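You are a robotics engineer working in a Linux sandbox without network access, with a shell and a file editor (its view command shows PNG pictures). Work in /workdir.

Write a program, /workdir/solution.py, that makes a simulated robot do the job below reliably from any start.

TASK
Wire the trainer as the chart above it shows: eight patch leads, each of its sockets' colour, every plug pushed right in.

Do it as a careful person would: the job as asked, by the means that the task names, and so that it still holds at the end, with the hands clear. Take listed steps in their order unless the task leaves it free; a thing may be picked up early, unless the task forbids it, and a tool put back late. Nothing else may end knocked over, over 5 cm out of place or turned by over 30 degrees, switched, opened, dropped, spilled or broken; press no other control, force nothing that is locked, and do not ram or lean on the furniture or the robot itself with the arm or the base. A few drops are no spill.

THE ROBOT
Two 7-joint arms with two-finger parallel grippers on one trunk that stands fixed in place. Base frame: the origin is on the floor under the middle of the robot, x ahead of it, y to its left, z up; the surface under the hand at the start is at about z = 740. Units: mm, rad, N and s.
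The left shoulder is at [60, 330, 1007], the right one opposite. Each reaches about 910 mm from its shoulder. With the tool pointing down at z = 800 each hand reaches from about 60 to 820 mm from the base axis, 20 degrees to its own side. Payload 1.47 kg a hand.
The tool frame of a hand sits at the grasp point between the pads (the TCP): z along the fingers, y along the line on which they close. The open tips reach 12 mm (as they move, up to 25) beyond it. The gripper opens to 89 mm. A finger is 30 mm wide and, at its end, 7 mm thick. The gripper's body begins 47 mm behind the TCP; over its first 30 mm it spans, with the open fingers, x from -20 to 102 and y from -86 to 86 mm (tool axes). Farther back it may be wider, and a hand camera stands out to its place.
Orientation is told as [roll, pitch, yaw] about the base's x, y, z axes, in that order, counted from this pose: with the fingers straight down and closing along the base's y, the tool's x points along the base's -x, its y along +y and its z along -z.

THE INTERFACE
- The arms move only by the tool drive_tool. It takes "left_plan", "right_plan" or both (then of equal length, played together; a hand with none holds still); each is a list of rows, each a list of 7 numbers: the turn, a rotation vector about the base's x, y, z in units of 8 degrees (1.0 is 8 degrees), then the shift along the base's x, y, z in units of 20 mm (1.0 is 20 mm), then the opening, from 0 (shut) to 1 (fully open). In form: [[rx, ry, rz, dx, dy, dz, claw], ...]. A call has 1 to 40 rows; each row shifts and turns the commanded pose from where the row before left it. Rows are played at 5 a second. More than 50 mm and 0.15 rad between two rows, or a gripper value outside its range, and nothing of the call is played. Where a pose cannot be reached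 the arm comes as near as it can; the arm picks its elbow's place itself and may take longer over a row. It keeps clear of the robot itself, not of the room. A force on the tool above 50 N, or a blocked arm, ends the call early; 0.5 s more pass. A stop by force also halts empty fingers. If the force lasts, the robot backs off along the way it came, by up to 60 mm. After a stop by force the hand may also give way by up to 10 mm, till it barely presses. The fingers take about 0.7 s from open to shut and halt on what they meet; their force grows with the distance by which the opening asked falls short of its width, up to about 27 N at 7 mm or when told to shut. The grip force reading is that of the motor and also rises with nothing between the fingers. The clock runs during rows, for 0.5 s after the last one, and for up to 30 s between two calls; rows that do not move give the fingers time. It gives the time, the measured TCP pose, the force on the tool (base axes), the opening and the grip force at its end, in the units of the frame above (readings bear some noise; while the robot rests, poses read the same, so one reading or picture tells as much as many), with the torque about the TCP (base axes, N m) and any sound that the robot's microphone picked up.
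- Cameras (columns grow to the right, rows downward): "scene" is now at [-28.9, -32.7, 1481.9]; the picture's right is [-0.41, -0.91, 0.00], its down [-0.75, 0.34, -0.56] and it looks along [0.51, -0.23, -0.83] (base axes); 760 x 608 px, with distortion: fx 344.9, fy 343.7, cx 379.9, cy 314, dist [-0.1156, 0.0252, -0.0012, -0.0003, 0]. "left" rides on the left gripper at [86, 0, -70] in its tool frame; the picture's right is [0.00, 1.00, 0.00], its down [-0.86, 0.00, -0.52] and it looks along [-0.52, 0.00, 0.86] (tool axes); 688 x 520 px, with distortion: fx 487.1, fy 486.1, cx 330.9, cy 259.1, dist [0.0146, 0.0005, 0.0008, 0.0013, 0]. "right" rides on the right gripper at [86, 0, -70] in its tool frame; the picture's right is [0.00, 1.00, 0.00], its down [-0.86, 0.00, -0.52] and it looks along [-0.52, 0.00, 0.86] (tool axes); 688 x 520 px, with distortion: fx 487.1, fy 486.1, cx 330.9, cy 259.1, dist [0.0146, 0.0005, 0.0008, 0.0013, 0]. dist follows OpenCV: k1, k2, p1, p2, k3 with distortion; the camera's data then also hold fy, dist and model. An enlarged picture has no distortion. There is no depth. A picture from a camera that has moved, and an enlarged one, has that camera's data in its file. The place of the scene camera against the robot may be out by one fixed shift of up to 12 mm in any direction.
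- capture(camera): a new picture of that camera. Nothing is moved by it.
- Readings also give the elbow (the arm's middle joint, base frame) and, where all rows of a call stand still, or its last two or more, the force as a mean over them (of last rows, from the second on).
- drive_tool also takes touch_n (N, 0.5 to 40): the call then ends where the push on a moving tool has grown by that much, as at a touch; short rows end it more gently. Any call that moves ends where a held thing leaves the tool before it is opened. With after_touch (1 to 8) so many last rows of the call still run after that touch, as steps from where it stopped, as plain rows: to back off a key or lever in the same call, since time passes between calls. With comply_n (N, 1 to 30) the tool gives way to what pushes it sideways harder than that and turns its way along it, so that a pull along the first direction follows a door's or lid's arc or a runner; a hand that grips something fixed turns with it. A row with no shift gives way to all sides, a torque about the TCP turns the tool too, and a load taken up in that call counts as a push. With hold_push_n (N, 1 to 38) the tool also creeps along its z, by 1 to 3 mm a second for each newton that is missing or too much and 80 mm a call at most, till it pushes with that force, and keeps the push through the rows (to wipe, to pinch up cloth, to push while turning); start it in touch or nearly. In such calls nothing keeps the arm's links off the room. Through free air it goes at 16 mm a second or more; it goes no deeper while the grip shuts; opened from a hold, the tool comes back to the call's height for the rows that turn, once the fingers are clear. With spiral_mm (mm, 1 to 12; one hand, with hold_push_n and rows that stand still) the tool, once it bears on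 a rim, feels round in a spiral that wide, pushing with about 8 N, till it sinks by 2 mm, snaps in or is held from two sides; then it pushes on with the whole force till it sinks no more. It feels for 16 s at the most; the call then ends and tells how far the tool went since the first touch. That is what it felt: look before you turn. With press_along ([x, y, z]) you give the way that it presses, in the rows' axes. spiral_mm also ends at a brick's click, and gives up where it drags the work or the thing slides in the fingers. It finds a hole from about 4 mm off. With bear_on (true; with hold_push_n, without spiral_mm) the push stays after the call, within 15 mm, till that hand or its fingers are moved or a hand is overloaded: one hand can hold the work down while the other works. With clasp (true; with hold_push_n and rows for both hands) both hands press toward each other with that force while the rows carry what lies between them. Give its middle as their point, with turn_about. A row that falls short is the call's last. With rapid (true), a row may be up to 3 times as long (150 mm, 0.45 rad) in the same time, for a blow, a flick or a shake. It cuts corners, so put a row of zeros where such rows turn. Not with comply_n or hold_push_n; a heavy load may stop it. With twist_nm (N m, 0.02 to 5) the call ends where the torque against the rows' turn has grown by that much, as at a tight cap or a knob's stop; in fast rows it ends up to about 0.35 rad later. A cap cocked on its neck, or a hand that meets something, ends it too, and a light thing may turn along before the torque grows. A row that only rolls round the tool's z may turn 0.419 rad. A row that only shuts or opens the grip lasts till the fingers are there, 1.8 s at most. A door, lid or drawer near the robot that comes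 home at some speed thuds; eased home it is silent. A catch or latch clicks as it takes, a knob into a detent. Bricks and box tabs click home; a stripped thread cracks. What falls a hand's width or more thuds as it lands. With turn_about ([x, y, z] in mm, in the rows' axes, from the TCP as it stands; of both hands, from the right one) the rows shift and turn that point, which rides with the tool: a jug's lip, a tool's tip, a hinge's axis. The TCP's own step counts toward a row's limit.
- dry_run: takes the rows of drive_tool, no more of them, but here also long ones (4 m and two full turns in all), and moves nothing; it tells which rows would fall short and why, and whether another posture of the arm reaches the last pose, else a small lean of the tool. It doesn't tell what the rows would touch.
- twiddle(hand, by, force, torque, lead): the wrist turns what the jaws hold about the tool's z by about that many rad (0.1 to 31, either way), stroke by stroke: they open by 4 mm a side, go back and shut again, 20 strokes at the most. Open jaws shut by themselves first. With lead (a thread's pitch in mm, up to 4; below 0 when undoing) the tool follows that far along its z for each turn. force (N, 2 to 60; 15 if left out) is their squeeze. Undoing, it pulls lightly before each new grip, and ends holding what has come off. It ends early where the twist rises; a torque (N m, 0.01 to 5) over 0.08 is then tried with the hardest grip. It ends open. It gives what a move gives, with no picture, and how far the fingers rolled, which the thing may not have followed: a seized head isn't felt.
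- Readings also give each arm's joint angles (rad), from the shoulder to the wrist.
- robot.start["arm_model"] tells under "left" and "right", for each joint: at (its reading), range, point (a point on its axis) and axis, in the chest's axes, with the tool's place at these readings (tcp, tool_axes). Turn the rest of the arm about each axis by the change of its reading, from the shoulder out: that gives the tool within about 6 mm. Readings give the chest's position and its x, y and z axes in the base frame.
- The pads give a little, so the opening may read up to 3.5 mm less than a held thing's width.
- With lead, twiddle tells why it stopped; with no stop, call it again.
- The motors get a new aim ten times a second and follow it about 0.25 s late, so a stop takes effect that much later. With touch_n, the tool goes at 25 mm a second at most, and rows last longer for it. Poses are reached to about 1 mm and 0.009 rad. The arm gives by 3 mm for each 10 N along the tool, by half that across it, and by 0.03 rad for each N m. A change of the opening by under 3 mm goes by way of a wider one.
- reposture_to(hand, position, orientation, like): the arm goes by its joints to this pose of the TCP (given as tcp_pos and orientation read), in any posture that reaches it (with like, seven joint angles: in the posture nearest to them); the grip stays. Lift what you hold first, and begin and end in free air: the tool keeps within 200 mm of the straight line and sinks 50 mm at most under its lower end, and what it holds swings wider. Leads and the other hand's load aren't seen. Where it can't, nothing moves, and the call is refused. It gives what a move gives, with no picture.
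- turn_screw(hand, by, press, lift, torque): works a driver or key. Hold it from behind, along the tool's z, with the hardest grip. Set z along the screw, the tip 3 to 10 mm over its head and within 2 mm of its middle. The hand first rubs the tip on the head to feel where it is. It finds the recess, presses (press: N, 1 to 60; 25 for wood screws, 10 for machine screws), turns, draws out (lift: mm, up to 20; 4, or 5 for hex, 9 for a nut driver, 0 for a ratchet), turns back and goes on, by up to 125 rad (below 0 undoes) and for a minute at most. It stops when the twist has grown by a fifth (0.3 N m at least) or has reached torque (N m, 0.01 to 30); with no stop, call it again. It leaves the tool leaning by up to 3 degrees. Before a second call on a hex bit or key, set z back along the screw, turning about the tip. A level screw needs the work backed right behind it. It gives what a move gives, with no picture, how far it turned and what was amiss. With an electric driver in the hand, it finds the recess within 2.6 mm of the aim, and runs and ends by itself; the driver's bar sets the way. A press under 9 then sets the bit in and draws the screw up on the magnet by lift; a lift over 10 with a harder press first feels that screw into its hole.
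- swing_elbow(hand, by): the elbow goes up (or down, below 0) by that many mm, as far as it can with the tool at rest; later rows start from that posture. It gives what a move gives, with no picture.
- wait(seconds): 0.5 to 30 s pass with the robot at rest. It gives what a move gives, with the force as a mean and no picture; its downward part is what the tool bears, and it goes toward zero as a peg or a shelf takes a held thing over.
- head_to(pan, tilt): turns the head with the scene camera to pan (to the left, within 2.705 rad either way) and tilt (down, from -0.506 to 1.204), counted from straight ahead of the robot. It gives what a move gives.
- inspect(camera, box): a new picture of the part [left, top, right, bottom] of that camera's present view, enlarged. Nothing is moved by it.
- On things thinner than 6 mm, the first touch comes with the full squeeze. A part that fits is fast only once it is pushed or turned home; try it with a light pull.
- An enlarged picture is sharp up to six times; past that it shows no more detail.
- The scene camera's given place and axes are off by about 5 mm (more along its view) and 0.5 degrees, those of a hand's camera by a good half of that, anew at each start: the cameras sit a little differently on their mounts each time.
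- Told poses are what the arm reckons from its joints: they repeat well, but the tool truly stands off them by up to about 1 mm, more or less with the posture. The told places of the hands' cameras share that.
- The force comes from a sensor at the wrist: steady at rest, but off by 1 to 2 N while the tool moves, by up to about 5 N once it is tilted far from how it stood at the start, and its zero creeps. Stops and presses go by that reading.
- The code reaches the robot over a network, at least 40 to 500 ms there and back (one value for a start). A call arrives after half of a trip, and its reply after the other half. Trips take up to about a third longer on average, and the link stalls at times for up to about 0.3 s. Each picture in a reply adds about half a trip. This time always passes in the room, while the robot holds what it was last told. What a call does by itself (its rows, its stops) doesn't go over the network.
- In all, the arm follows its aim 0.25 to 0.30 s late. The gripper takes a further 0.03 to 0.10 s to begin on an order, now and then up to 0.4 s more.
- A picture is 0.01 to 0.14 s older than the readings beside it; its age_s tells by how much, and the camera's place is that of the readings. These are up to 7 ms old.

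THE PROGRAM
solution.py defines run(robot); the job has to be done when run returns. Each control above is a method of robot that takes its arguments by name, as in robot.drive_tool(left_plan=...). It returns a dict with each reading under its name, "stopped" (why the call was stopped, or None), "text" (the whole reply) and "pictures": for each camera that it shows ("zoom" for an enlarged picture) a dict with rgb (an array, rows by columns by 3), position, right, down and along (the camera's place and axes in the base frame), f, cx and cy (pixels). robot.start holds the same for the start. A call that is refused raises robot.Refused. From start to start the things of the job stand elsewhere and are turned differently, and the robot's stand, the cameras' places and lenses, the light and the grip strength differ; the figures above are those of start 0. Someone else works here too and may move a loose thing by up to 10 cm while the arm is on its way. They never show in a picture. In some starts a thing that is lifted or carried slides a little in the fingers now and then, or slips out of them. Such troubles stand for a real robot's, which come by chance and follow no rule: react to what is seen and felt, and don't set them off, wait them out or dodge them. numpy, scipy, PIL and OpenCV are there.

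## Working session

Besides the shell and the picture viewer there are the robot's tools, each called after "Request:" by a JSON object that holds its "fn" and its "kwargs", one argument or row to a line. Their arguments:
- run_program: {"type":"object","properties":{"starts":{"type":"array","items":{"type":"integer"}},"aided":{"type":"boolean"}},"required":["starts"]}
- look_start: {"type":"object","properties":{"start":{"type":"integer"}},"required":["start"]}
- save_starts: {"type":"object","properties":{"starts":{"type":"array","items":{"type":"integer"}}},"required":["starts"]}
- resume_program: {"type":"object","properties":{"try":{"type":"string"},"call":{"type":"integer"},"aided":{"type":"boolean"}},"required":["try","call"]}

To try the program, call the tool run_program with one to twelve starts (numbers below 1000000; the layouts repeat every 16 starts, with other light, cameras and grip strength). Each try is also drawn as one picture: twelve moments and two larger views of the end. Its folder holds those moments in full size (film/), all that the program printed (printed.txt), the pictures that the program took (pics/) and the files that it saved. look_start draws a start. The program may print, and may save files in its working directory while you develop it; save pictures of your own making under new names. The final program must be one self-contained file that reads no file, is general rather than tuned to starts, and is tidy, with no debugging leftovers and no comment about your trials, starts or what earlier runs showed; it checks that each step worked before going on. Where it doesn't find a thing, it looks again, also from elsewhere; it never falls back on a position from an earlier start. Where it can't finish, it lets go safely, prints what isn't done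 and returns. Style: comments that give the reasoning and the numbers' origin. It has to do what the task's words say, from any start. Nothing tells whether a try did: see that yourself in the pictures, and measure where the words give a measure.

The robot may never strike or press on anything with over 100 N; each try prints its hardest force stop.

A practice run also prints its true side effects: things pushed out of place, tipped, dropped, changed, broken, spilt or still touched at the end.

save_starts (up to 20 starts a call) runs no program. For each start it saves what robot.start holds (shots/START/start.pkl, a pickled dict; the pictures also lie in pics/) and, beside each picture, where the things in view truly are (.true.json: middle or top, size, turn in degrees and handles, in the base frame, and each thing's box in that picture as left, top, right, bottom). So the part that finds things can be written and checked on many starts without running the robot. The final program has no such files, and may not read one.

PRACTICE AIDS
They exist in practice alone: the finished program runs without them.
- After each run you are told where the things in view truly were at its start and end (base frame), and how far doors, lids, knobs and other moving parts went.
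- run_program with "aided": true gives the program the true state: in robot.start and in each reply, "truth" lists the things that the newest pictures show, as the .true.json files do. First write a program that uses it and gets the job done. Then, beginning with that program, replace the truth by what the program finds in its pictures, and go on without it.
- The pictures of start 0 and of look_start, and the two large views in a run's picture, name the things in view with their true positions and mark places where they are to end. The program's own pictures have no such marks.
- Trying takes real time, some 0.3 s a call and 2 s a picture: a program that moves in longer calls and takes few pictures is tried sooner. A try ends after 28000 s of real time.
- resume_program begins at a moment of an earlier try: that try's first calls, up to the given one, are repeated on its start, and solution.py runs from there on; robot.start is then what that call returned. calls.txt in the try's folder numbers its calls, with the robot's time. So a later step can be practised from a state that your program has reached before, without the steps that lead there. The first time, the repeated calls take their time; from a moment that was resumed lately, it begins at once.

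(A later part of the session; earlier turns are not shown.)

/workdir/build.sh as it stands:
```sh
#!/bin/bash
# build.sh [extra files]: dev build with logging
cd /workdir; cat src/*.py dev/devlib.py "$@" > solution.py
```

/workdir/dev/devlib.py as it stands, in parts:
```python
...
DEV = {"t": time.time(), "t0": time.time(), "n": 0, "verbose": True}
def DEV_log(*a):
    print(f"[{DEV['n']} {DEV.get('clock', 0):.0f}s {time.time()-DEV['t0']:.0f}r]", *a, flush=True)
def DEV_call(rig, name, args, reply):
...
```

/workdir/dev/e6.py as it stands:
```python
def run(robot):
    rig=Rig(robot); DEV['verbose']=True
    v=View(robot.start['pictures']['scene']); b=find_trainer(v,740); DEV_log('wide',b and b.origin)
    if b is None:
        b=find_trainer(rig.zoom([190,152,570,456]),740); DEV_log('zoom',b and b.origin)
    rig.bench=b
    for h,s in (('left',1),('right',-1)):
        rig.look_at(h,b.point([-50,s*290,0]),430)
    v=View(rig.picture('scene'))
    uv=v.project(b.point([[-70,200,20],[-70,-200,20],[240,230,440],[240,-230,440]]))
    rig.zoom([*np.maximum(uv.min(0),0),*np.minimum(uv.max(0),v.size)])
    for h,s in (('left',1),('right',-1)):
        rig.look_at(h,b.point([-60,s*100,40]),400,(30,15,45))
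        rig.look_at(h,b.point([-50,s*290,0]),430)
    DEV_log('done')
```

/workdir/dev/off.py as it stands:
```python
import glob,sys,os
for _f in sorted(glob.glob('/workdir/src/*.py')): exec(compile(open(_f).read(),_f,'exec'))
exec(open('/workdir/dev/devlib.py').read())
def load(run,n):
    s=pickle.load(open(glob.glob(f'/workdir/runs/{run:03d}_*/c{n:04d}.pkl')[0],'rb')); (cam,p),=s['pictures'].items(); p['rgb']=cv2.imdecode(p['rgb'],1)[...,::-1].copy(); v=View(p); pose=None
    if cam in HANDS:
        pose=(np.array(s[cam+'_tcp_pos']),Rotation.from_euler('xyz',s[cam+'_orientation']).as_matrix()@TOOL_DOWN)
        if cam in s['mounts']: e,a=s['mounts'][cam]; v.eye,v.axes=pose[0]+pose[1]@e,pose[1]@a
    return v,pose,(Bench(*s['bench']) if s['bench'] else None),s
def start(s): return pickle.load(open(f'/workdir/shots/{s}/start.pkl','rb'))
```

Request:
{"fn": "run_program", "kwargs": {
  "starts": [0,1,2,3,4,5,6,7],
  "aided": true
}}

```text
start 0: the program ran to its end; ended at 18 s after 16 calls; force stops 0; side effects: none; picture: runs/008_start0/film.png
truly, at the start (base frame, mm): red patch lead middle [367.0, 0.0, 744.0]; red plug middle [345.0, -101.0, 746.0], turned 6.0 degrees; red plug middle [383.0, -97.0, 746.0], turned 6.0 degrees; blue patch lead middle [701.0, 42.0, 743.0]; blue plug middle [629.0, -29.0, 746.0], turned -35.0 degrees; blue plug middle [660.0, -50.0, 746.0], turned -35.0 degrees; yellow patch lead middle [354.0, 91.0, 743.0]; yellow plug middle [341.0, -10.0, 746.0], turned 3.0 degrees; yellow plug middle [378.0, -8.0, 746.0], turned 3.0 degrees; yellow patch lead middle [384.0, -494.0, 743.0]; yellow plug middle [358.0, -397.0, 746.0], turned 4.0 degrees; yellow plug middle [396.0, -394.0, 746.0], turned 4.0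 degrees; yellow patch lead middle [515.0, 109.0, 743.0]; yellow plug middle [469.0, 19.0, 746.0], turned -17.0 degrees; yellow plug middle [505.0, 8.0, 746.0], turned -17.0 degrees; green patch lead middle [330.0, -461.0, 748.0]
truly, at the end (base frame, mm): red patch lead middle [367.0, 0.0, 744.0]; red plug middle [345.0, -101.0, 746.0], turned 6.0 degrees; red plug middle [383.0, -97.0, 746.0], turned 6.0 degrees; blue patch lead middle [701.0, 42.0, 743.0]; blue plug middle [629.0, -29.0, 746.0], turned -35.0 degrees; blue plug middle [660.0, -50.0, 746.0], turned -35.0 degrees; yellow patch lead middle [354.0, 91.0, 743.0]; yellow plug middle [341.0, -10.0, 746.0], turned 3.0 degrees; yellow plug middle [378.0, -8.0, 746.0], turned 3.0 degrees; yellow patch lead middle [384.0, -494.0, 743.0]; yellow plug middle [358.0, -397.0, 746.0], turned 4.0 degrees; yellow plug middle [396.0, -394.0, 746.0], turned 4.0 degrees; yellow patch lead middle [515.0, 109.0, 743.0]; yellow plug middle [469.0, 19.0, 746.0], turned -17.0 degrees; yellow plug middle [505.0, 8.0, 746.0], turned -17.0 degrees; green patch lead middle [330.0, -461.0, 748.0]
[2 0s 4r] wide [ 505.58 -241.55  745.35]
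[3 0s 7r]     reposture_to left 2.8s 2.8r [ 405.2   37.7 1070.1] F [ 1.  -0.9 -0.9] w 88.7 q [ 0.66  0.07 -0.07  1.66  0.21  1.61 -2.34] 
[5 3s 10r]     reposture_to right 2.6s 2.2r [ 411.7 -546.4 1068.3] F [ 0.1 -0.3  0.1] w 88.7 q [-1.36 -0.1   0.88  1.8  -0.13  1.59  2.34] 
[9 5s 17r]     reposture_to left 3.0s 2.1r [ 327.6 -141.  1060.6] F [ 0.4  0.3 -0.7] w 88.7 q [ 0.92  0.24  0.15  1.47 -0.02  1.45 -2.07] 
[11 8s 21r]     reposture_to left 3.0s 2.4r [ 405.4   37.1 1070.6] F [ 0.8 -0.5 -0.7] w 88.7 q [ 0.6   0.07 -0.01  1.65  0.2   1.62 -2.34] 
[13 11s 27r]     reposture_to right 3.2s 3.1r [ 331.7 -339.2 1059.4] F [ 0.4  0.  -0.1] w 88.7 q [-1.61 -1.34  0.7   2.27  0.75  2.02  2.12] 
[15 15s 31r]     reposture_to right 2.8s 2.7r [ 411.3 -518.3 1068.7] F [ 0.1 -0.2  0. ] w 88.7 q [-2.31 -0.85  1.24  1.71  0.59  1.92  2.31] 
[16 17s 32r] done

start 1: the program ran to its end; ended at 14 s after 16 calls; force stops 0; side effects: none; picture: runs/008_start1/film.png
truly, at the start (base frame, mm): red patch lead middle [349.0, 257.0, 746.0]; red plug middle [290.0, 174.0, 746.0], turned -6.0 degrees; red plug middle [328.0, 171.0, 746.0], turned -6.0 degrees; blue patch lead middle [659.0, 348.0, 743.0]; blue plug middle [583.0, 281.0, 746.0], turned -38.0 degrees; blue plug middle [613.0, 258.0, 746.0], turned -38.0 degrees; yellow patch lead middle [292.0, 348.0, 743.0]; yellow plug middle [290.0, 246.0, 746.0], turned 9.0 degrees; yellow plug middle [327.0, 252.0, 746.0], turned 9.0 degrees; yellow patch lead middle [481.0, -362.0, 743.0]; yellow plug middle [459.0, -263.0, 746.0], turned 1.0 degrees; yellow plug middle [497.0, -262.0, 746.0], turned 1.0 degrees; yellow patch lead middle [459.0, 325.0, 743.0]; yellow plug middle [458.0, 223.0, 746.0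], turned 10.0 degrees; yellow plug middle [495.0, 230.0, 746.0], turned 10.0 degrees; green patch lead middle [395.0, -300.0, 743.0]
truly, at the end (base frame, mm): red patch lead middle [349.0, 257.0, 746.0]; red plug middle [290.0, 174.0, 746.0], turned -6.0 degrees; red plug middle [328.0, 171.0, 746.0], turned -6.0 degrees; blue patch lead middle [659.0, 348.0, 743.0]; blue plug middle [583.0, 281.0, 746.0], turned -38.0 degrees; blue plug middle [613.0, 258.0, 746.0], turned -38.0 degrees; yellow patch lead middle [292.0, 348.0, 743.0]; yellow plug middle [290.0, 246.0, 746.0], turned 9.0 degrees; yellow plug middle [327.0, 252.0, 746.0], turned 9.0 degrees; yellow patch lead middle [481.0, -362.0, 743.0]; yellow plug middle [459.0, -263.0, 746.0], turned 1.0 degrees; yellow plug middle [497.0, -262.0, 746.0], turned 1.0 degrees; yellow patch lead middle [459.0, 325.0, 743.0]; yellow plug middle [458.0, 223.0, 746.0], turned 10.0 degrees; yellow plug middle [495.0, 230.0, 746.0], turned 10.0 degrees; green patch lead middle [395.0, -300.0, 743.0]
[2 0s 4r] wide [511.24   8.09 741.25]
[3 0s 6r]     reposture_to left 2.3s 2.7r [ 416.4  272.2 1069.2] F [-0.2 -0.3 -0.1] w 88.9 q [ 0.56 -0.24 -0.45  1.96  0.08  1.62 -2.44] 
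[5 2s 9r]     reposture_to right 1.7s 1.8r [ 419.9 -286.1 1062.8] F [0.7 0.3 0. ] w 88.9 q [ 1.67 -0.65 -1.16  1.87 -0.43  1.81 -2.59] 
[9 4s 15r]     reposture_to left 2.4s 2.3r [ 337.8   73.1 1058.8] F [ 0.   0.  -0.2] w 88.9 q [ 0.78 -0.33 -0.04  2.11  0.01  1.37 -2.1 ] 
[11 6s 19r]     reposture_to left 2.6s 2.5r [ 416.9  270.7 1068.8] F [ 0.1 -0.3 -0.3] w 88.9 q [ 0.54 -0.23 -0.43  1.95  0.08  1.62 -2.45] 
[13 9s 22r]     reposture_to right 1.7s 1.8r [ 347.3 -129.4 1054. ] F [-0.1 -0.1  0.3] w 88.9 q [ 1.61 -0.63 -0.74  2.17 -0.4   1.49 -2.46] 
[15 11s 27r]     reposture_to right 2.7s 2.8r [ 419.9 -285.4 1062.7] F [-0.2  0.3  0.3] w 88.9 q [ 1.7  -0.69 -1.15  1.87 -0.47  1.83 -2.55] 
[16 13s 29r] done

start 2: the program ran to its end; ended at 18 s after 16 calls; force stops 0; side effects: none; picture: runs/008_start2/film.png
truly, at the start (base frame, mm): red patch lead middle [355.0, 766.0, 743.0]; red plug middle [329.0, 668.0, 746.0], turned -4.0 degrees; red plug middle [367.0, 665.0, 746.0], turned -4.0 degrees; blue patch lead middle [528.0, 797.0, 743.0]; blue plug middle [531.0, 695.0, 746.0], turned 13.0 degrees; blue plug middle [569.0, 704.0, 746.0], turned 13.0 degrees; yellow patch lead middle [292.0, 680.0, 743.0]; yellow plug middle [279.0, 579.0, 746.0], turned -19.0 degrees; yellow patch lead middle [401.0, 182.0, 747.0]; yellow plug middle [339.0, 263.0, 746.0], turned 11.0 degrees; yellow plug middle [376.0, 270.0, 746.0], turned 11.0 degrees; yellow patch lead middle [464.0, 752.0, 743.0]; yellow plug middle [444.0, 653.0, 746.0], turned -1.0 degrees; yellow plug middle [482.0, 653.0, 746.0], turned -1.0 degrees; green patch lead middle [424.0, 71.0, 743.0]; green plug middle [393.0, 167.0, 746.0], turned 7.0 degrees
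truly, at the end (base frame, mm): red patch lead middle [355.0, 766.0, 743.0]; red plug middle [329.0, 668.0, 746.0], turned -4.0 degrees; red plug middle [367.0, 665.0, 746.0], turned -4.0 degrees; blue patch lead middle [528.0, 797.0, 743.0]; blue plug middle [531.0, 695.0, 746.0], turned 13.0 degrees; blue plug middle [569.0, 704.0, 746.0], turned 13.0 degrees; yellow patch lead middle [292.0, 680.0, 743.0]; yellow plug middle [243.0, 592.0, 746.0], turned -19.0 degrees; yellow plug middle [279.0, 579.0, 746.0], turned -19.0 degrees; yellow patch lead middle [401.0, 182.0, 747.0]; yellow plug middle [339.0, 263.0, 746.0], turned 11.0 degrees; yellow plug middle [376.0, 270.0, 746.0], turned 11.0 degrees; yellow patch lead middle [464.0, 752.0, 743.0]; yellow plug middle [444.0, 653.0, 746.0], turned -1.0 degrees; yellow plug middle [482.0, 653.0, 746.0], turned -1.0 degrees; green patch lead middle [424.0, 71.0, 743.0]
[2 0s 5r] wide [446.79 410.88 737.97]
[3 0s 7r]     reposture_to left 3.2s 3.5r [ 347.3  706.4 1061.1] F [ 0.3  0.3 -0.3] w 88.8 q [-1.04  0.13  0.25  1.61 -0.25  1.59  2.29] 
[5 3s 12r]     reposture_to right 2.9s 2.7r [ 352.1  121.  1062. ] F [-0.3 -0.3  0.2] w 88.8 q [ 0.78  0.38  0.15  1.27  0.17  1.67 -2.22] 
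[9 6s 20r]     reposture_to left 3.3s 3.0r [ 277.7  549.2 1053. ] F [0.1 0.5 0. ] w 88.8 q [-1.03 -0.59  0.19  2.32  0.09  1.41  1.92] 
[11 9s 25r]     reposture_to left 2.8s 3.2r [ 347.4  706.7 1062.1] F [-0.2  0.2 -0.3] w 88.8 q [-1.08  0.13  0.3   1.6  -0.25  1.6   2.29] 
[13 12s 30r]     reposture_to right 2.0s 2.2r [ 307.5  228.6 1052.2] F [ 0.6 -0.8  0.1] w 88.8 q [ 0.82  0.59  0.57  1.05 -0.3   1.59 -2.64] 
[15 14s 36r]     reposture_to right 3.2s 3.0r [ 351.3  121.5 1061.6] F [ 0.  -0.2  0.2] w 88.8 q [ 0.54  0.4   0.48  1.28  0.05  1.65 -2.14] 
[16 17s 38r] done

start 3: the program ran to its end; ended at 15 s after 16 calls; force stops 0; side effects: none; picture: runs/008_start3/film.png
truly, at the start (base frame, mm): red patch lead middle [504.0, 397.0, 743.0]; red plug middle [471.0, 301.0, 746.0], turned -9.0 degrees; red plug middle [508.0, 296.0, 746.0], turned -9.0 degrees; blue patch lead middle [732.0, 543.0, 743.0]; blue plug middle [699.0, 447.0, 746.0], turned -8.0 degrees; blue plug middle [736.0, 442.0, 746.0], turned -8.0 degrees; yellow patch lead middle [537.0, 495.0, 744.0]; yellow plug middle [500.0, 401.0, 746.0], turned -14.0 degrees; yellow plug middle [534.0, 395.0, 746.0], turned -10.0 degrees; yellow patch lead middle [511.0, -97.0, 743.0]; yellow plug middle [521.0, 4.0, 746.0], turned -16.0 degrees; yellow plug middle [557.0, -7.0, 746.0], turned -16.0 degrees; yellow patch lead middle [584.0, 472.0, 743.0]; yellow plug middle [602.0, 373.0, 746.0], turned 19.0 degrees; yellow plug middle [637.0, 386.0, 746.0], turned 22.0 degrees; green patch lead middle [617.0, -169.0, 743.0]
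truly, at the end (base frame, mm): red patch lead middle [504.0, 397.0, 743.0]; red plug middle [471.0, 301.0, 746.0], turned -9.0 degrees; red plug middle [508.0, 296.0, 746.0], turned -9.0 degrees; blue patch lead middle [732.0, 543.0, 743.0]; blue plug middle [699.0, 447.0, 746.0], turned -8.0 degrees; blue plug middle [736.0, 442.0, 746.0], turned -8.0 degrees; yellow patch lead middle [537.0, 495.0, 744.0]; yellow plug middle [500.0, 401.0, 746.0], turned -14.0 degrees; yellow plug middle [534.0, 395.0, 746.0], turned -10.0 degrees; yellow patch lead middle [511.0, -97.0, 743.0]; yellow plug middle [521.0, 4.0, 746.0], turned -16.0 degrees; yellow plug middle [557.0, -7.0, 746.0], turned -16.0 degrees; yellow patch lead middle [584.0, 472.0, 743.0]; yellow plug middle [602.0, 373.0, 746.0], turned 19.0 degrees; yellow plug middle [637.0, 386.0, 746.0], turned 22.0 degrees; green patch lead middle [617.0, -169.0, 743.0]
[2 0s 5r] wide [665.37 167.08 741.1 ]
[3 0s 7r]     reposture_to left 2.9s 3.5r [ 489.6  437.5 1038.4] F [-0.1 -0.1 -0.2] w 88.9 q [ 1.47 -0.84 -1.21  1.89 -0.76  1.63 -2.62] 
[5 3s 11r]     reposture_to right 1.6s 1.8r [ 492.8  -76.7 1040.6] F [-0.4  0.1 -0.3] w 88.9 q [ 0.48  0.09  0.04  1.72  0.01  1.34 -2.24] 
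[9 4s 16r]     reposture_to left 2.2s 1.7r [ 493.3  273.1 1052.3] F [-0.2  0.2 -0.4] w 88.9 q [ 1.74 -0.69 -1.2   1.89 -0.63  1.57 -2.56] 
[11 7s 21r]     reposture_to left 2.5s 3.3r [ 491.1  435.1 1038.4] F [ 0.2  0.1 -0.1] w 88.9 q [ 1.48 -0.85 -1.21  1.89 -0.77  1.63 -2.61] 
[13 9s 26r]     reposture_to right 2.6s 3.3r [ 490.    84.3 1055.1] F [-0.1 -0.5 -0.3] w 88.9 q [ 0.69  0.47  0.1   1.17 -0.03  1.53 -2.18] 
[15 12s 33r]     reposture_to right 2.7s 3.5r [ 568.6 -105.5 1065.1] F [ 0.  -0.4 -0.5] w 88.9 q [ 0.3   0.52  0.04  1.04  0.17  1.8  -2.4 ] 
[16 14s 34r] done

start 4: the program ran to its end; ended at 15 s after 16 calls; force stops 0; side effects: none; picture: runs/008_start4/film.png
truly, at the start (base frame, mm): red patch lead middle [469.0, 352.0, 745.0]; red plug middle [443.0, 263.0, 746.0], turned -18.0 degrees; red plug middle [468.0, 250.0, 746.0], turned -21.0 degrees; blue patch lead middle [628.0, 492.0, 743.0]; blue plug middle [583.0, 401.0, 746.0], turned -16.0 degrees; blue plug middle [619.0, 391.0, 746.0], turned -16.0 degrees; yellow patch lead middle [343.0, 355.0, 743.0]; yellow plug middle [344.0, 254.0, 746.0], turned 11.0 degrees; yellow plug middle [381.0, 261.0, 746.0], turned 11.0 degrees; yellow patch lead middle [533.0, -272.0, 743.0]; yellow plug middle [504.0, -175.0, 746.0], turned 6.0 degrees; yellow plug middle [542.0, -171.0, 746.0], turned 6.0 degrees; yellow patch lead middle [414.0, 440.0, 743.0]; yellow plug middle [418.0, 339.0, 746.0], turned 13.0 degrees; yellow plug middle [455.0, 348.0, 746.0], turned 13.0 degrees; green patch lead middle [442.0, -129.0, 748.0]
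truly, at the end (base frame, mm): red patch lead middle [469.0, 352.0, 745.0]; red plug middle [443.0, 263.0, 746.0], turned -18.0 degrees; red plug middle [468.0, 250.0, 746.0], turned -21.0 degrees; blue patch lead middle [628.0, 492.0, 743.0]; blue plug middle [583.0, 401.0, 746.0], turned -16.0 degrees; blue plug middle [619.0, 391.0, 746.0], turned -16.0 degrees; yellow patch lead middle [343.0, 355.0, 743.0]; yellow plug middle [344.0, 254.0, 746.0], turned 11.0 degrees; yellow plug middle [381.0, 261.0, 746.0], turned 11.0 degrees; yellow patch lead middle [533.0, -272.0, 743.0]; yellow plug middle [504.0, -175.0, 746.0], turned 6.0 degrees; yellow plug middle [542.0, -171.0, 746.0], turned 6.0 degrees; yellow patch lead middle [414.0, 440.0, 743.0]; yellow plug middle [418.0, 339.0, 746.0], turned 13.0 degrees; yellow plug middle [455.0, 348.0, 746.0], turned 13.0 degrees; green patch lead middle [442.0, -129.0, 748.0]
[2 0s 5r] wide [559.52 119.24 738.91]
[3 0s 8r]     reposture_to left 3.0s 3.8r [ 462.5  403.4 1063.9] F [-0.2 -0.3 -0.3] w 88.8 q [ 1.68 -0.74 -1.32  1.68 -0.59  1.91 -2.65] 
[5 3s 11r]     reposture_to right 1.8s 2.2r [ 466.6 -148.5 1063.9] F [ 0.1 -0.1  0. ] w 88.8 q [ 0.79  0.07 -0.49  1.67  0.21  1.63 -2.46] 
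[9 5s 18r]     reposture_to left 2.4s 2.4r [ 385.   235.1 1054.8] F [ 0.  -0.1 -0.2] w 88.8 q [ 1.71 -1.   -0.87  2.16 -0.7   1.74 -2.28] 
[11 7s 23r]     reposture_to left 1.9s 3.1r [ 462.7  403.7 1064.4] F [ 0.  -0.1 -0.1] w 88.8 q [ 1.71 -0.82 -1.29  1.66 -0.64  1.96 -2.6 ] 
[13 9s 28r]     reposture_to right 2.7s 3.3r [ 386.7   41.5 1055.3] F [ 0.1 -0.4  0.2] w 88.8 q [ 1.03  0.07 -0.2   1.71  0.04  1.38 -2.15] 
[15 12s 34r]     reposture_to right 2.6s 2.5r [ 465.2 -147.  1062.5] F [0.2 0.  0.2] w 88.8 q [ 0.71  0.07 -0.41  1.68  0.2   1.63 -2.45] 
[16 14s 35r] done

start 5: the program ran to its end; ended at 13 s after 16 calls; force stops 0; side effects: none; picture: runs/008_start5/film.png
truly, at the start (base frame, mm): red patch lead middle [282.0, 276.0, 743.0]; red plug middle [332.0, 188.0, 746.0], turned 40.0 degrees; red plug middle [361.0, 212.0, 746.0], turned 40.0 degrees; blue patch lead middle [661.0, 397.0, 743.0]; blue plug middle [634.0, 299.0, 746.0], turned -5.0 degrees; blue plug middle [672.0, 296.0, 746.0], turned -5.0 degrees; yellow patch lead middle [291.0, 438.0, 743.0]; yellow plug middle [282.0, 337.0, 746.0], turned 6.0 degrees; yellow plug middle [320.0, 340.0, 746.0], turned 6.0 degrees; yellow patch lead middle [471.0, -316.0, 743.0]; yellow plug middle [457.0, -216.0, 746.0], turned -3.0 degrees; yellow plug middle [495.0, -218.0, 746.0], turned -3.0 degrees; yellow patch lead middle [459.0, 392.0, 743.0]; yellow plug middle [417.0, 300.0, 746.0], turned -14.0 degrees; yellow plug middle [453.0, 291.0, 746.0], turned -14.0 degrees; green patch lead middle [402.0, -225.0, 743.0]
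truly, at the end (base frame, mm): red patch lead middle [282.0, 276.0, 743.0]; red plug middle [332.0, 188.0, 746.0], turned 40.0 degrees; red plug middle [361.0, 212.0, 746.0], turned 40.0 degrees; blue patch lead middle [661.0, 397.0, 743.0]; blue plug middle [634.0, 299.0, 746.0], turned -5.0 degrees; blue plug middle [672.0, 296.0, 746.0], turned -5.0 degrees; yellow patch lead middle [291.0, 438.0, 743.0]; yellow plug middle [282.0, 337.0, 746.0], turned 6.0 degrees; yellow plug middle [320.0, 340.0, 746.0], turned 6.0 degrees; yellow patch lead middle [471.0, -316.0, 743.0]; yellow plug middle [457.0, -216.0, 746.0], turned -3.0 degrees; yellow plug middle [495.0, -218.0, 746.0], turned -3.0 degrees; yellow patch lead middle [459.0, 392.0, 743.0]; yellow plug middle [417.0, 300.0, 746.0], turned -14.0 degrees; yellow plug middle [453.0, 291.0, 746.0], turned -14.0 degrees; green patch lead middle [402.0, -225.0, 743.0]
[2 0s 4r] wide [496.46  47.36 749.49]
[3 0s 7r]     reposture_to left 2.5s 2.7r [ 399.4  338.4 1069.8] F [ 0.5 -0.3 -0.6] w 88.8 q [ 1.48 -0.74 -1.05  1.92 -0.47  1.86 -2.58] 
[5 2s 10r]     reposture_to right 1.6s 1.8r [ 407.2 -219.6 1076.2] F [ 0.6 -0.4 -0.3] w 88.8 q [ 0.89 -0.26 -0.61  1.93  0.06  1.62 -2.35] 
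[9 4s 16r]     reposture_to left 1.9s 1.4r [ 328.2  177.8 1061.7] F [ 0.2 -0.2 -0.2] w 88.8 q [ 1.45 -0.77 -0.63  2.26 -0.41  1.56 -2.43] 
[11 6s 19r]     reposture_to left 2.5s 2.5r [ 399.   336.9 1069.8] F [ 0.   0.  -0.4] w 88.8 q [ 1.53 -0.78 -1.06  1.92 -0.5   1.89 -2.53] 
[13 8s 22r]     reposture_to right 1.8s 1.9r [ 325.   -24.9 1066.8] F [0.  0.2 0.6] w 88.8 q [ 1.08 -0.25 -0.21  2.   -0.04  1.39 -2.03] 
[15 10s 28r]     reposture_to right 2.5s 2.5r [ 406.8 -217.9 1076.3] F [ 0.1 -0.1 -0.2] w 88.8 q [ 0.83 -0.25 -0.55  1.93  0.07  1.62 -2.36] 
[16 13s 29r] done

start 6: the program ran to its end; ended at 15 s after 16 calls; force stops 0; side effects: none; picture: runs/008_start6/film.png
truly, at the start (base frame, mm): red patch lead middle [412.0, 214.0, 743.0]; red plug middle [348.0, 136.0, 746.0], turned -28.0 degrees; red plug middle [382.0, 118.0, 746.0], turned -28.0 degrees; blue patch lead middle [567.0, 324.0, 743.0]; blue plug middle [541.0, 226.0, 746.0], turned -4.0 degrees; blue plug middle [579.0, 223.0, 746.0], turned -4.0 degrees; yellow patch lead middle [309.0, 367.0, 743.0]; yellow plug middle [319.0, 266.0, 746.0], turned 17.0 degrees; yellow plug middle [356.0, 277.0, 746.0], turned 16.0 degrees; yellow patch lead middle [401.0, -272.0, 745.0]; yellow plug middle [351.0, -187.0, 746.0], turned 24.0 degrees; yellow plug middle [386.0, -172.0, 746.0], turned 23.0 degrees; yellow patch lead middle [390.0, 304.0, 743.0]; yellow plug middle [362.0, 205.0, 746.0], turned 1.0 degrees; yellow plug middle [401.0, 206.0, 746.0], turned 1.0 degrees; green patch lead middle [412.0, -374.0, 744.0]
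truly, at the end (base frame, mm): red patch lead middle [412.0, 214.0, 743.0]; red plug middle [348.0, 136.0, 746.0], turned -28.0 degrees; red plug middle [382.0, 118.0, 746.0], turned -28.0 degrees; blue patch lead middle [567.0, 324.0, 743.0]; blue plug middle [541.0, 226.0, 746.0], turned -4.0 degrees; blue plug middle [579.0, 223.0, 746.0], turned -4.0 degrees; yellow patch lead middle [309.0, 367.0, 743.0]; yellow plug middle [319.0, 266.0, 746.0], turned 17.0 degrees; yellow plug middle [356.0, 277.0, 746.0], turned 16.0 degrees; yellow patch lead middle [401.0, -272.0, 745.0]; yellow plug middle [351.0, -187.0, 746.0], turned 24.0 degrees; yellow plug middle [386.0, -172.0, 746.0], turned 23.0 degrees; yellow patch lead middle [390.0, 304.0, 743.0]; yellow plug middle [362.0, 205.0, 746.0], turned 1.0 degrees; yellow plug middle [401.0, 206.0, 746.0], turned 1.0 degrees; green patch lead middle [412.0, -374.0, 744.0]
[2 0s 4r] wide [499.91 -37.2  751.82]
[3 0s 7r]     reposture_to left 2.5s 2.5r [ 403.6  231.5 1071.4] F [-0.4 -0.2 -0.2] w 88.9 q [ 0.46 -0.24 -0.26  1.97  0.12  1.62 -2.44] 
[5 2s 10r]     reposture_to right 2.2s 2.0r [ 405.9 -331.1 1075.1] F [ 0.  -0.3  0.1] w 88.9 q [ 1.46 -0.63 -1.07  1.89 -0.41  1.84 -2.66] 
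[9 5s 17r]     reposture_to left 3.2s 2.6r [ 326.8   37.9 1062.5] F [-0.4  0.2 -0.5] w 88.9 q [ 0.69 -0.28  0.11  2.05  0.05  1.38 -2.12] 
[11 8s 21r]     reposture_to left 2.7s 3.1r [ 402.9  229.9 1071.8] F [-0.1  0.1  0. ] w 88.9 q [ 0.45 -0.24 -0.25  1.97  0.12  1.62 -2.43] 
[13 11s 28r]     reposture_to right 1.9s 2.6r [ 331.8 -170.9 1066.8] F [-0.1 -0.2  0. ] w 88.9 q [ 1.39 -0.7  -0.6   2.23 -0.36  1.54 -2.5 ] 
[15 12s 33r]     reposture_to right 2.1s 2.7r [ 405.3 -330.9 1076. ] F [-0.1 -0.1 -0.2] w 88.9 q [ 1.5  -0.68 -1.07  1.88 -0.44  1.87 -2.62] 
[16 15s 34r] done

start 7: the program ran to its end; ended at 18 s after 16 calls; force stops 0; side effects: none; picture: runs/008_start7/film.png
truly, at the start (base frame, mm): red patch lead middle [298.0, 391.0, 743.0]; red plug middle [308.0, 291.0, 746.0], turned 17.0 degrees; red plug middle [344.0, 301.0, 746.0], turned 17.0 degrees; blue patch lead middle [655.0, 499.0, 743.0]; blue plug middle [615.0, 406.0, 746.0], turned -12.0 degrees; blue plug middle [652.0, 398.0, 746.0], turned -12.0 degrees; yellow patch lead middle [381.0, 473.0, 743.0]; yellow plug middle [379.0, 372.0, 746.0], turned 10.0 degrees; yellow plug middle [416.0, 378.0, 746.0], turned 10.0 degrees; yellow patch lead middle [300.0, -67.0, 743.0]; yellow plug middle [334.0, 28.0, 746.0], turned -31.0 degrees; yellow plug middle [367.0, 8.0, 746.0], turned -31.0 degrees; yellow patch lead middle [497.0, 478.0, 743.0]; yellow plug middle [487.0, 377.0, 746.0], turned 5.0 degrees; yellow plug middle [524.0, 380.0, 746.0], turned 5.0 degrees; green patch lead middle [432.0, -161.0, 743.0]
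truly, at the end (base frame, mm): red patch lead middle [298.0, 391.0, 743.0]; red plug middle [308.0, 291.0, 746.0], turned 17.0 degrees; red plug middle [344.0, 301.0, 746.0], turned 17.0 degrees; blue patch lead middle [655.0, 499.0, 743.0]; blue plug middle [615.0, 406.0, 746.0], turned -12.0 degrees; blue plug middle [652.0, 398.0, 746.0], turned -12.0 degrees; yellow patch lead middle [381.0, 473.0, 743.0]; yellow plug middle [379.0, 372.0, 746.0], turned 10.0 degrees; yellow plug middle [416.0, 378.0, 746.0], turned 10.0 degrees; yellow patch lead middle [300.0, -67.0, 743.0]; yellow plug middle [334.0, 28.0, 746.0], turned -31.0 degrees; yellow plug middle [367.0, 8.0, 746.0], turned -31.0 degrees; yellow patch lead middle [497.0, 478.0, 743.0]; yellow plug middle [487.0, 377.0, 746.0], turned 5.0 degrees; yellow plug middle [524.0, 380.0, 746.0], turned 5.0 degrees; green patch lead middle [432.0, -161.0, 743.0]
[2 0s 4r] wide [503.36 168.41 750.9 ]
[3 0s 8r]     reposture_to left 3.1s 4.0r [ 408.   449.  1075.3] F [-0.4  0.1 -0.4] w 88.7 q [-1.83 -0.56  1.17  1.82  0.36  1.8   2.58] 
[5 3s 12r]     reposture_to right 2.2s 2.0r [ 404.7 -105.8 1075.8] F [ 0.6  0.3 -0.9] w 88.7 q [ 0.62 -0.07 -0.15  1.78  0.18  1.62 -2.37] 
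[9 5s 20r]     reposture_to left 4.0s 2.1r [ 404.2  273.8 1092.2] F [-0.7  0.  -0.4] w 88.7 q [-1.49 -0.79  1.07  1.8   0.53  1.98  2.57] 
[11 9s 24r]     reposture_to left 3.1s 2.5r [ 408.3  450.  1081.3] F [-0.3  0.2 -0.2] w 88.7 q [-1.86 -0.58  1.17  1.8   0.37  1.83  2.56] 
[13 12s 28r]     reposture_to right 2.4s 2.1r [ 325.6   78.  1066.4] F [-0.1 -0.1  0.3] w 88.7 q [ 0.85  0.03  0.14  1.72  0.01  1.4  -2.07] 
[15 15s 32r]     reposture_to right 2.2s 2.4r [ 404.3 -105.7 1076.6] F [ 0.   0.  -0.1] w 88.7 q [ 0.57 -0.07 -0.11  1.79  0.19  1.62 -2.37] 
[16 17s 33r] done
```

```bash
cd /workdir; ls -lt --time-style=full-iso runs | head -12; for d in runs/00[89]* runs/01*; do tail -n 1 $d/printed.txt; done
```

```text
total 56
drwxr-xr-x 4 agent agent 4096 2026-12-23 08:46:09.085528892 +0000 008_start0
drwxr-xr-x 4 agent agent 4096 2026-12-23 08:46:05.645529047 +0000 008_start1
drwxr-xr-x 4 agent agent 4096 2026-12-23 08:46:05.297529063 +0000 008_start5
drwxr-xr-x 4 agent agent 4096 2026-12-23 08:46:03.029529164 +0000 008_start7
drwxr-xr-x 4 agent agent 4096 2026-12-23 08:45:41.889530114 +0000 008_start2
drwxr-xr-x 4 agent agent 4096 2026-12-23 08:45:39.885530204 +0000 008_start4
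drwxr-xr-x 4 agent agent 4096 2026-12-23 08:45:38.977530245 +0000 008_start3
drwxr-xr-x 4 agent agent 4096 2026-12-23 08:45:38.969530245 +0000 008_start6
drwxr-xr-x 4 agent agent 4096 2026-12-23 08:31:17.305568941 +0000 007_start1
drwxr-xr-x 4 agent agent 4096 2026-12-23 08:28:53.633575393 +0000 006_start1
drwxr-xr-x 4 agent agent 4096 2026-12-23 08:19:55.465599562 +0000 005_start1
[16 17s 32r] done
[16 13s 29r] done
[16 17s 38r] done
[16 14s 34r] done
[16 14s 35r] done
[16 13s 29r] done
[16 15s 34r] done
[16 17s 33r] donetail: cannot open 'runs/01*/printed.txt' for reading: No such file or directory
```

```bash
cd /workdir && python3 - <<'EOF'
s=open('dev/devlib.py').read()
s=s.replace('''    print(f"[{DEV['n']} {DEV.get('clock', 0):.0f}s {time.time()-DEV['t0']:.0f}r]", *a, flush=True)''','''    with open(DEV.get("file", "log.txt"), "a") as f: print(f"[{DEV['n']} {DEV.get('clock', 0):.0f}s {time.time()-DEV['t0']:.0f}r]", *a, file=f)''')
open('dev/devlib.py','w').write(s)
EOF
echo "DEV['file']='/dev/stdout'" >> dev/off.py
sed -i 's/def load(run,n):/def load(run,n,st="*"):/; s/{run:03d}_\*/{run:03d}_start{st}/' dev/off.py
./build.sh dev/e6.py
```

```text
(no output)
```

Request:
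{"fn": "run_program", "kwargs": {
  "starts": [8,9,10,11,12,13,14,15]
}}

```text
start 8: the program ran to its end; ended at 14 s after 16 calls; force stops 0; side effects: none; picture: runs/009_start8/film.png
truly, at the start (base frame, mm): red patch lead middle [402.0, 340.0, 743.0]; red plug middle [402.0, 238.0, 746.0], turned 10.0 degrees; red plug middle [439.0, 245.0, 746.0], turned 10.0 degrees; blue patch lead middle [602.0, 492.0, 743.0]; blue plug middle [639.0, 397.0, 746.0], turned 32.0 degrees; blue plug middle [671.0, 418.0, 746.0], turned 32.0 degrees; yellow patch lead middle [495.0, 366.0, 743.0]; yellow plug middle [490.0, 265.0, 746.0], turned 8.0 degrees; yellow plug middle [528.0, 270.0, 746.0], turned 8.0 degrees; yellow patch lead middle [570.0, -254.0, 743.0]; yellow plug middle [557.0, -154.0, 746.0], turned -4.0 degrees; yellow plug middle [595.0, -156.0, 746.0], turned -4.0 degrees; yellow patch lead middle [533.0, 454.0, 743.0]; yellow plug middle [536.0, 353.0, 746.0], turned 13.0 degrees; yellow plug middle [573.0, 361.0, 746.0], turned 13.0 degrees; green patch lead middle [492.0, -252.0, 743.0]
truly, at the end (base frame, mm): red patch lead middle [402.0, 340.0, 743.0]; red plug middle [402.0, 238.0, 746.0], turned 10.0 degrees; red plug middle [439.0, 245.0, 746.0], turned 10.0 degrees; blue patch lead middle [602.0, 492.0, 743.0]; blue plug middle [639.0, 397.0, 746.0], turned 32.0 degrees; blue plug middle [671.0, 418.0, 746.0], turned 32.0 degrees; yellow patch lead middle [495.0, 366.0, 743.0]; yellow plug middle [490.0, 265.0, 746.0], turned 8.0 degrees; yellow plug middle [528.0, 270.0, 746.0], turned 8.0 degrees; yellow patch lead middle [570.0, -254.0, 743.0]; yellow plug middle [557.0, -154.0, 746.0], turned -4.0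 degrees; yellow plug middle [595.0, -156.0, 746.0], turned -4.0 degrees; yellow patch lead middle [533.0, 454.0, 743.0]; yellow plug middle [536.0, 353.0, 746.0], turned 13.0 degrees; yellow plug middle [573.0, 361.0, 746.0], turned 13.0 degrees; green patch lead middle [492.0, -252.0, 743.0]

start 9: the program ran to its end; ended at 19 s after 16 calls; force stops 0; side effects: none; picture: runs/009_start9/film.png
truly, at the start (base frame, mm): red patch lead middle [522.0, 179.0, 743.0]; red plug middle [482.0, 86.0, 746.0], turned -13.0 degrees; red plug middle [519.0, 78.0, 746.0], turned -13.0 degrees; blue patch lead middle [657.0, 310.0, 743.0]; blue plug middle [640.0, 210.0, 746.0], turned 1.0 degrees; blue plug middle [678.0, 211.0, 746.0], turned 1.0 degrees; yellow patch lead middle [499.0, 305.0, 743.0]; yellow plug middle [482.0, 204.0, 746.0], turned 1.0 degrees; yellow plug middle [520.0, 205.0, 746.0], turned 1.0 degrees; yellow patch lead middle [590.0, -414.0, 743.0]; yellow plug middle [556.0, -318.0, 746.0], turned 8.0 degrees; yellow plug middle [594.0, -313.0, 746.0], turned 8.0 degrees; yellow patch lead middle [580.0, 278.0, 743.0]; yellow plug middle [564.0, 178.0, 746.0], turned 1.0 degrees; yellow plug middle [602.0, 179.0, 746.0], turned 1.0 degrees; green patch lead middle [457.0, -317.0, 743.0]
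truly, at the end (base frame, mm): red patch lead middle [522.0, 179.0, 743.0]; red plug middle [482.0, 86.0, 746.0], turned -13.0 degrees; red plug middle [519.0, 78.0, 746.0], turned -13.0 degrees; blue patch lead middle [657.0, 310.0, 743.0]; blue plug middle [640.0, 210.0, 746.0], turned 1.0 degrees; blue plug middle [678.0, 211.0, 746.0], turned 1.0 degrees; yellow patch lead middle [499.0, 305.0, 743.0]; yellow plug middle [482.0, 204.0, 746.0], turned 1.0 degrees; yellow plug middle [520.0, 205.0, 746.0], turned 1.0 degrees; yellow patch lead middle [590.0, -414.0, 743.0]; yellow plug middle [556.0, -318.0, 746.0], turned 8.0 degrees; yellow plug middle [594.0, -313.0, 746.0], turned 8.0 degrees; yellow patch lead middle [580.0, 278.0, 743.0]; yellow plug middle [564.0, 178.0, 746.0], turned 1.0 degrees; yellow plug middle [602.0, 179.0, 746.0], turned 1.0 degrees; green patch lead middle [457.0, -317.0, 743.0]

start 10: the program ran to its end; ended at 15 s after 17 calls; force stops 0; side effects: none; picture: runs/009_start10/film.png
truly, at the start (base frame, mm): red patch lead middle [510.0, 508.0, 743.0]; red plug middle [476.0, 413.0, 746.0], turned -9.0 degrees; red plug middle [513.0, 407.0, 746.0], turned -9.0 degrees; blue patch lead middle [714.0, 634.0, 743.0]; blue plug middle [642.0, 562.0, 746.0], turned -34.0 degrees; blue plug middle [673.0, 541.0, 746.0], turned -34.0 degrees; yellow patch lead middle [444.0, 593.0, 743.0]; yellow plug middle [428.0, 493.0, 746.0], turned 2.0 degrees; yellow plug middle [466.0, 494.0, 746.0], turned 2.0 degrees; yellow patch lead middle [574.0, -59.0, 743.0]; yellow plug middle [553.0, 40.0, 746.0], turned 1.0 degrees; yellow plug middle [591.0, 40.0, 746.0], turned 1.0 degrees; yellow patch lead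 middle [560.0, 653.0, 743.0]; yellow plug middle [550.0, 552.0, 746.0], turned 5.0 degrees; yellow plug middle [588.0, 555.0, 746.0], turned 5.0 degrees; green patch lead middle [531.0, -133.0, 743.0]
truly, at the end (base frame, mm): red patch lead middle [510.0, 508.0, 743.0]; red plug middle [476.0, 413.0, 746.0], turned -9.0 degrees; red plug middle [513.0, 407.0, 746.0], turned -9.0 degrees; blue patch lead middle [714.0, 634.0, 743.0]; blue plug middle [642.0, 562.0, 746.0], turned -34.0 degrees; blue plug middle [673.0, 541.0, 746.0], turned -34.0 degrees; yellow patch lead middle [444.0, 593.0, 743.0]; yellow plug middle [428.0, 493.0, 746.0], turned 2.0 degrees; yellow plug middle [466.0, 494.0, 746.0], turned 2.0 degrees; yellow patch lead middle [574.0, -59.0, 743.0]; yellow plug middle [553.0, 40.0, 746.0], turned 1.0 degrees; yellow plug middle [591.0, 40.0, 746.0], turned 1.0 degrees; yellow patch lead middle [560.0, 653.0, 743.0]; yellow plug middle [550.0, 552.0, 746.0], turned 5.0 degrees; yellow plug middle [588.0, 555.0, 746.0], turned 5.0 degrees; green patch lead middle [531.0, -133.0, 743.0]

start 11: the program ran to its end; ended at 14 s after 16 calls; force stops 0; side effects: none; picture: runs/009_start11/film.png
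truly, at the start (base frame, mm): red patch lead middle [522.0, 357.0, 747.0]; red plug middle [507.0, 259.0, 746.0], turned 0.0 degrees; red plug middle [545.0, 259.0, 746.0], turned -1.0 degrees; blue patch lead middle [747.0, 490.0, 743.0]; blue plug middle [752.0, 389.0, 746.0], turned 14.0 degrees; blue plug middle [789.0, 398.0, 746.0], turned 14.0 degrees; yellow patch lead middle [415.0, 408.0, 743.0]; yellow plug middle [444.0, 311.0, 746.0], turned 27.0 degrees; yellow plug middle [478.0, 328.0, 746.0], turned 27.0 degrees; yellow patch lead middle [465.0, -142.0, 748.0]; yellow plug middle [490.0, -44.0, 746.0], turned -30.0 degrees; yellow plug middle [523.0, -62.0, 746.0], turned -30.0 degrees; yellow patch lead middle [534.0, 426.0, 743.0]; yellow plug middle [556.0, 327.0, 746.0], turned 23.0 degrees; yellow plug middle [591.0, 342.0, 746.0], turned 23.0 degrees; green patch lead middle [557.0, -207.0, 743.0]
truly, at the end (base frame, mm): red patch lead middle [522.0, 357.0, 747.0]; red plug middle [507.0, 259.0, 746.0], turned 0.0 degrees; red plug middle [545.0, 259.0, 746.0], turned -1.0 degrees; blue patch lead middle [747.0, 490.0, 743.0]; blue plug middle [752.0, 389.0, 746.0], turned 14.0 degrees; blue plug middle [789.0, 398.0, 746.0], turned 14.0 degrees; yellow patch lead middle [415.0, 408.0, 743.0]; yellow plug middle [444.0, 311.0, 746.0], turned 27.0 degrees; yellow plug middle [478.0, 328.0, 746.0], turned 27.0 degrees; yellow patch lead middle [465.0, -142.0, 748.0]; yellow plug middle [490.0, -44.0, 746.0], turned -30.0 degrees; yellow plug middle [523.0, -62.0, 746.0], turned -30.0 degrees; yellow patch lead middle [534.0, 426.0, 743.0]; yellow plug middle [556.0, 327.0, 746.0], turned 23.0 degrees; yellow plug middle [591.0, 342.0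, 746.0], turned 23.0 degrees; green patch lead middle [557.0, -207.0, 743.0]

start 12: the program ran to its end; ended at 15 s after 17 calls; force stops 0; side effects: none; picture: runs/009_start12/film.png
truly, at the start (base frame, mm): red patch lead middle [554.0, 348.0, 743.0]; red plug middle [535.0, 249.0, 746.0], turned -1.0 degrees; red plug middle [573.0, 249.0, 746.0], turned -1.0 degrees; blue patch lead middle [769.0, 314.0, 743.0]; blue plug middle [805.0, 220.0, 746.0], turned 32.0 degrees; blue plug middle [837.0, 240.0, 746.0], turned 32.0 degrees; yellow patch lead middle [464.0, 285.0, 743.0]; yellow plug middle [434.0, 188.0, 746.0], turned -6.0 degrees; yellow plug middle [472.0, 184.0, 746.0], turned -6.0 degrees; yellow patch lead middle [572.0, -266.0, 745.0]; yellow plug middle [542.0, -169.0, 746.0], turned 3.0 degrees; yellow plug middle [580.0, -167.0, 746.0], turned 3.0 degrees; yellow patch lead middle [625.0, 332.0, 743.0]; yellow plug middle [625.0, 230.0, 746.0], turned 11.0 degrees; yellow plug middle [662.0, 238.0, 746.0], turned 11.0 degrees; green patch lead middle [576.0, -379.0, 743.0]
truly, at the end (base frame, mm): red patch lead middle [554.0, 348.0, 743.0]; red plug middle [535.0, 249.0, 746.0], turned -1.0 degrees; red plug middle [573.0, 249.0, 746.0], turned -1.0 degrees; blue patch lead middle [769.0, 314.0, 743.0]; blue plug middle [805.0, 220.0, 746.0], turned 32.0 degrees; blue plug middle [837.0, 240.0, 746.0], turned 32.0 degrees; yellow patch lead middle [464.0, 285.0, 743.0]; yellow plug middle [434.0, 188.0, 746.0], turned -6.0 degrees; yellow plug middle [472.0, 184.0, 746.0], turned -6.0 degrees; yellow patch lead middle [572.0, -266.0, 745.0]; yellow plug middle [542.0, -169.0, 746.0], turned 3.0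 degrees; yellow plug middle [580.0, -167.0, 746.0], turned 3.0 degrees; yellow patch lead middle [625.0, 332.0, 743.0]; yellow plug middle [625.0, 230.0, 746.0], turned 11.0 degrees; yellow plug middle [662.0, 238.0, 746.0], turned 11.0 degrees; green patch lead middle [576.0, -379.0, 743.0]

start 13: the program ran to its end; ended at 14 s after 16 calls; force stops 0; side effects: none; picture: runs/009_start13/film.png
truly, at the start (base frame, mm): red patch lead middle [458.0, 539.0, 745.0]; red plug middle [421.0, 443.0, 746.0], turned -6.0 degrees; red plug middle [459.0, 439.0, 746.0], turned -6.0 degrees; blue patch lead middle [609.0, 690.0, 743.0]; blue plug middle [599.0, 589.0, 746.0], turned 5.0 degrees; blue plug middle [637.0, 593.0, 746.0], turned 5.0 degrees; yellow patch lead middle [388.0, 627.0, 743.0]; yellow plug middle [392.0, 526.0, 746.0], turned 13.0 degrees; yellow plug middle [429.0, 535.0, 746.0], turned 13.0 degrees; yellow patch lead middle [445.0, 99.0, 745.0]; yellow plug middle [403.0, 190.0, 746.0], turned 13.0 degrees; yellow plug middle [440.0, 198.0, 746.0], turned 13.0 degrees; yellow patch lead middle [531.0, 620.0, 743.0]; yellow plug middle [516.0, 520.0, 746.0], turned 3.0 degrees; yellow plug middle [554.0, 521.0, 746.0], turned 3.0 degrees; green patch lead middle [522.0, 2.0, 743.0]
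truly, at the end (base frame, mm): red patch lead middle [458.0, 539.0, 745.0]; red plug middle [421.0, 443.0, 746.0], turned -6.0 degrees; red plug middle [459.0, 439.0, 746.0], turned -6.0 degrees; blue patch lead middle [609.0, 690.0, 743.0]; blue plug middle [599.0, 589.0, 746.0], turned 5.0 degrees; blue plug middle [637.0, 593.0, 746.0], turned 5.0 degrees; yellow patch lead middle [388.0, 627.0, 743.0]; yellow plug middle [392.0, 526.0, 746.0], turned 13.0 degrees; yellow plug middle [429.0, 535.0, 746.0], turned 13.0 degrees; yellow patch lead middle [445.0, 99.0, 745.0]; yellow plug middle [403.0, 190.0, 746.0], turned 13.0 degrees; yellow plug middle [440.0, 198.0, 746.0], turned 13.0 degrees; yellow patch lead middle [531.0, 620.0, 743.0]; yellow plug middle [516.0, 520.0, 746.0], turned 3.0 degrees; yellow plug middle [554.0, 521.0, 746.0], turned 3.0 degrees; green patch lead middle [522.0, 2.0, 743.0]

start 14: the program ran to its end; ended at 14 s after 16 calls; force stops 0; side effects: none; picture: runs/009_start14/film.png
truly, at the start (base frame, mm): red patch lead middle [274.0, 150.0, 743.0]; red plug middle [326.0, 66.0, 746.0], turned 39.0 degrees; red plug middle [355.0, 89.0, 746.0], turned 39.0 degrees; blue patch lead middle [544.0, 298.0, 743.0]; blue plug middle [530.0, 197.0, 746.0], turned 2.0 degrees; blue plug middle [567.0, 199.0, 746.0], turned 2.0 degrees; yellow patch lead middle [289.0, 306.0, 743.0]; yellow plug middle [271.0, 206.0, 746.0], turned 1.0 degrees; yellow plug middle [309.0, 206.0, 746.0], turned 1.0 degrees; yellow patch lead middle [354.0, -367.0, 743.0]; yellow plug middle [333.0, -268.0, 746.0], turned 1.0 degrees; yellow plug middle [371.0, -267.0, 746.0], turned 1.0 degrees; yellow patch lead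 middle [397.0, 269.0, 743.0]; yellow plug middle [402.0, 168.0, 746.0], turned 14.0 degrees; yellow plug middle [439.0, 177.0, 746.0], turned 14.0 degrees; green patch lead middle [356.0, -443.0, 744.0]
truly, at the end (base frame, mm): red patch lead middle [274.0, 150.0, 743.0]; red plug middle [326.0, 66.0, 746.0], turned 39.0 degrees; red plug middle [355.0, 89.0, 746.0], turned 39.0 degrees; blue patch lead middle [544.0, 298.0, 743.0]; blue plug middle [530.0, 197.0, 746.0], turned 2.0 degrees; blue plug middle [567.0, 199.0, 746.0], turned 2.0 degrees; yellow patch lead middle [289.0, 306.0, 743.0]; yellow plug middle [271.0, 206.0, 746.0], turned 1.0 degrees; yellow plug middle [309.0, 206.0, 746.0], turned 1.0 degrees; yellow patch lead middle [354.0, -367.0, 743.0]; yellow plug middle [333.0, -268.0, 746.0], turned 1.0 degrees; yellow plug middle [371.0, -267.0, 746.0], turned 1.0 degrees; yellow patch lead middle [397.0, 269.0, 743.0]; yellow plug middle [402.0, 168.0, 746.0], turned 14.0 degrees; yellow plug middle [439.0, 177.0, 746.0], turned 14.0 degrees; green patch lead middle [356.0, -443.0, 744.0]

start 15: the program ran to its end; ended at 18 s after 17 calls; force stops 0; side effects: none; picture: runs/009_start15/film.png
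truly, at the start (base frame, mm): red patch lead middle [556.0, 409.0, 743.0]; red plug middle [494.0, 328.0, 746.0], turned -27.0 degrees; red plug middle [528.0, 311.0, 746.0], turned -27.0 degrees; blue patch lead middle [845.0, 514.0, 743.0]; blue plug middle [780.0, 436.0, 746.0], turned -29.0 degrees; blue plug middle [813.0, 417.0, 746.0], turned -30.0 degrees; yellow patch lead middle [501.0, 512.0, 743.0]; yellow plug middle [443.0, 429.0, 746.0], turned -24.0 degrees; yellow plug middle [477.0, 413.0, 746.0], turned -24.0 degrees; yellow patch lead middle [625.0, -190.0, 743.0]; yellow plug middle [606.0, -90.0, 746.0], turned 0.0 degrees; yellow plug middle [644.0, -90.0, 746.0], turned 0.0 degrees; yellow patch lead middle [714.0, 486.0, 743.0]; yellow plug middle [690.0, 388.0, 746.0], turned -3.0 degrees; yellow plug middle [728.0, 386.0, 746.0], turned -3.0 degrees; green patch lead middle [546.0, -224.0, 743.0]
truly, at the end (base frame, mm): red patch lead middle [556.0, 409.0, 743.0]; red plug middle [494.0, 328.0, 746.0], turned -27.0 degrees; red plug middle [528.0, 311.0, 746.0], turned -27.0 degrees; blue patch lead middle [845.0, 514.0, 743.0]; blue plug middle [780.0, 436.0, 746.0], turned -29.0 degrees; blue plug middle [813.0, 417.0, 746.0], turned -30.0 degrees; yellow patch lead middle [501.0, 512.0, 743.0]; yellow plug middle [443.0, 429.0, 746.0], turned -24.0 degrees; yellow plug middle [477.0, 413.0, 746.0], turned -24.0 degrees; yellow patch lead middle [625.0, -190.0, 743.0]; yellow plug middle [606.0, -90.0, 746.0], turned 0.0 degrees; yellow plug middle [644.0, -90.0, 746.0], turned 0.0 degrees; yellow patch lead middle [714.0, 486.0, 743.0]; yellow plug middle [690.0, 388.0, 746.0], turned -3.0 degrees; yellow plug middle [728.0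, 386.0, 746.0], turned -3.0 degrees; green patch lead middle [546.0, -224.0, 743.0]
```

```bash
cd /workdir; ls runs/009_start8 runs/009_start8/pics; grep -h -E "wide|zoom|refused" runs/009*/log.txt
```

```text
runs/009_start8:
c0001.pkl
c0002.pkl
c0004.pkl
c0006.pkl
c0007.pkl
c0008.pkl
c0010.pkl
c0012.pkl
c0014.pkl
c0016.pkl
calls.txt
film
film.png
log.txt
pics
printed.txt
solution.py

runs/009_start8/pics:
000_left.json
000_left.png
000_right.json
000_right.png
000_scene.json
000_scene.png
001_left.json
001_left.png
002_right.json
002_right.png
004_left.json
004_left.png
006_right.json
006_right.png
007_scene.json
007_scene.png
008_zoom.json
008_zoom.png
010_left.json
010_left.png
012_left.json
012_left.png
015_right.json
015_right.png
017_right.json
017_right.png
[2 0s 3r] wide None
[3 0s 6r] zoom [599.68 257.04 745.41]
[2 0s 3r] wide [653.88 107.34 740.9 ]
[2 0s 3r] wide None
[3 0s 5r] zoom [652.48   8.64 742.97]
[2 0s 3r] wide [559.74 301.91 734.29]
[2 0s 3r] wide [452.41 -92.73 751.62]
[2 0s 3r] wide None
[3 0s 6r] zoom [656.   157.09 744.95]
[2 0s 4r] wide [606.35 124.01 743.9 ]
[2 0s 4r] wide [598.43 -45.22 751.8 ]
```

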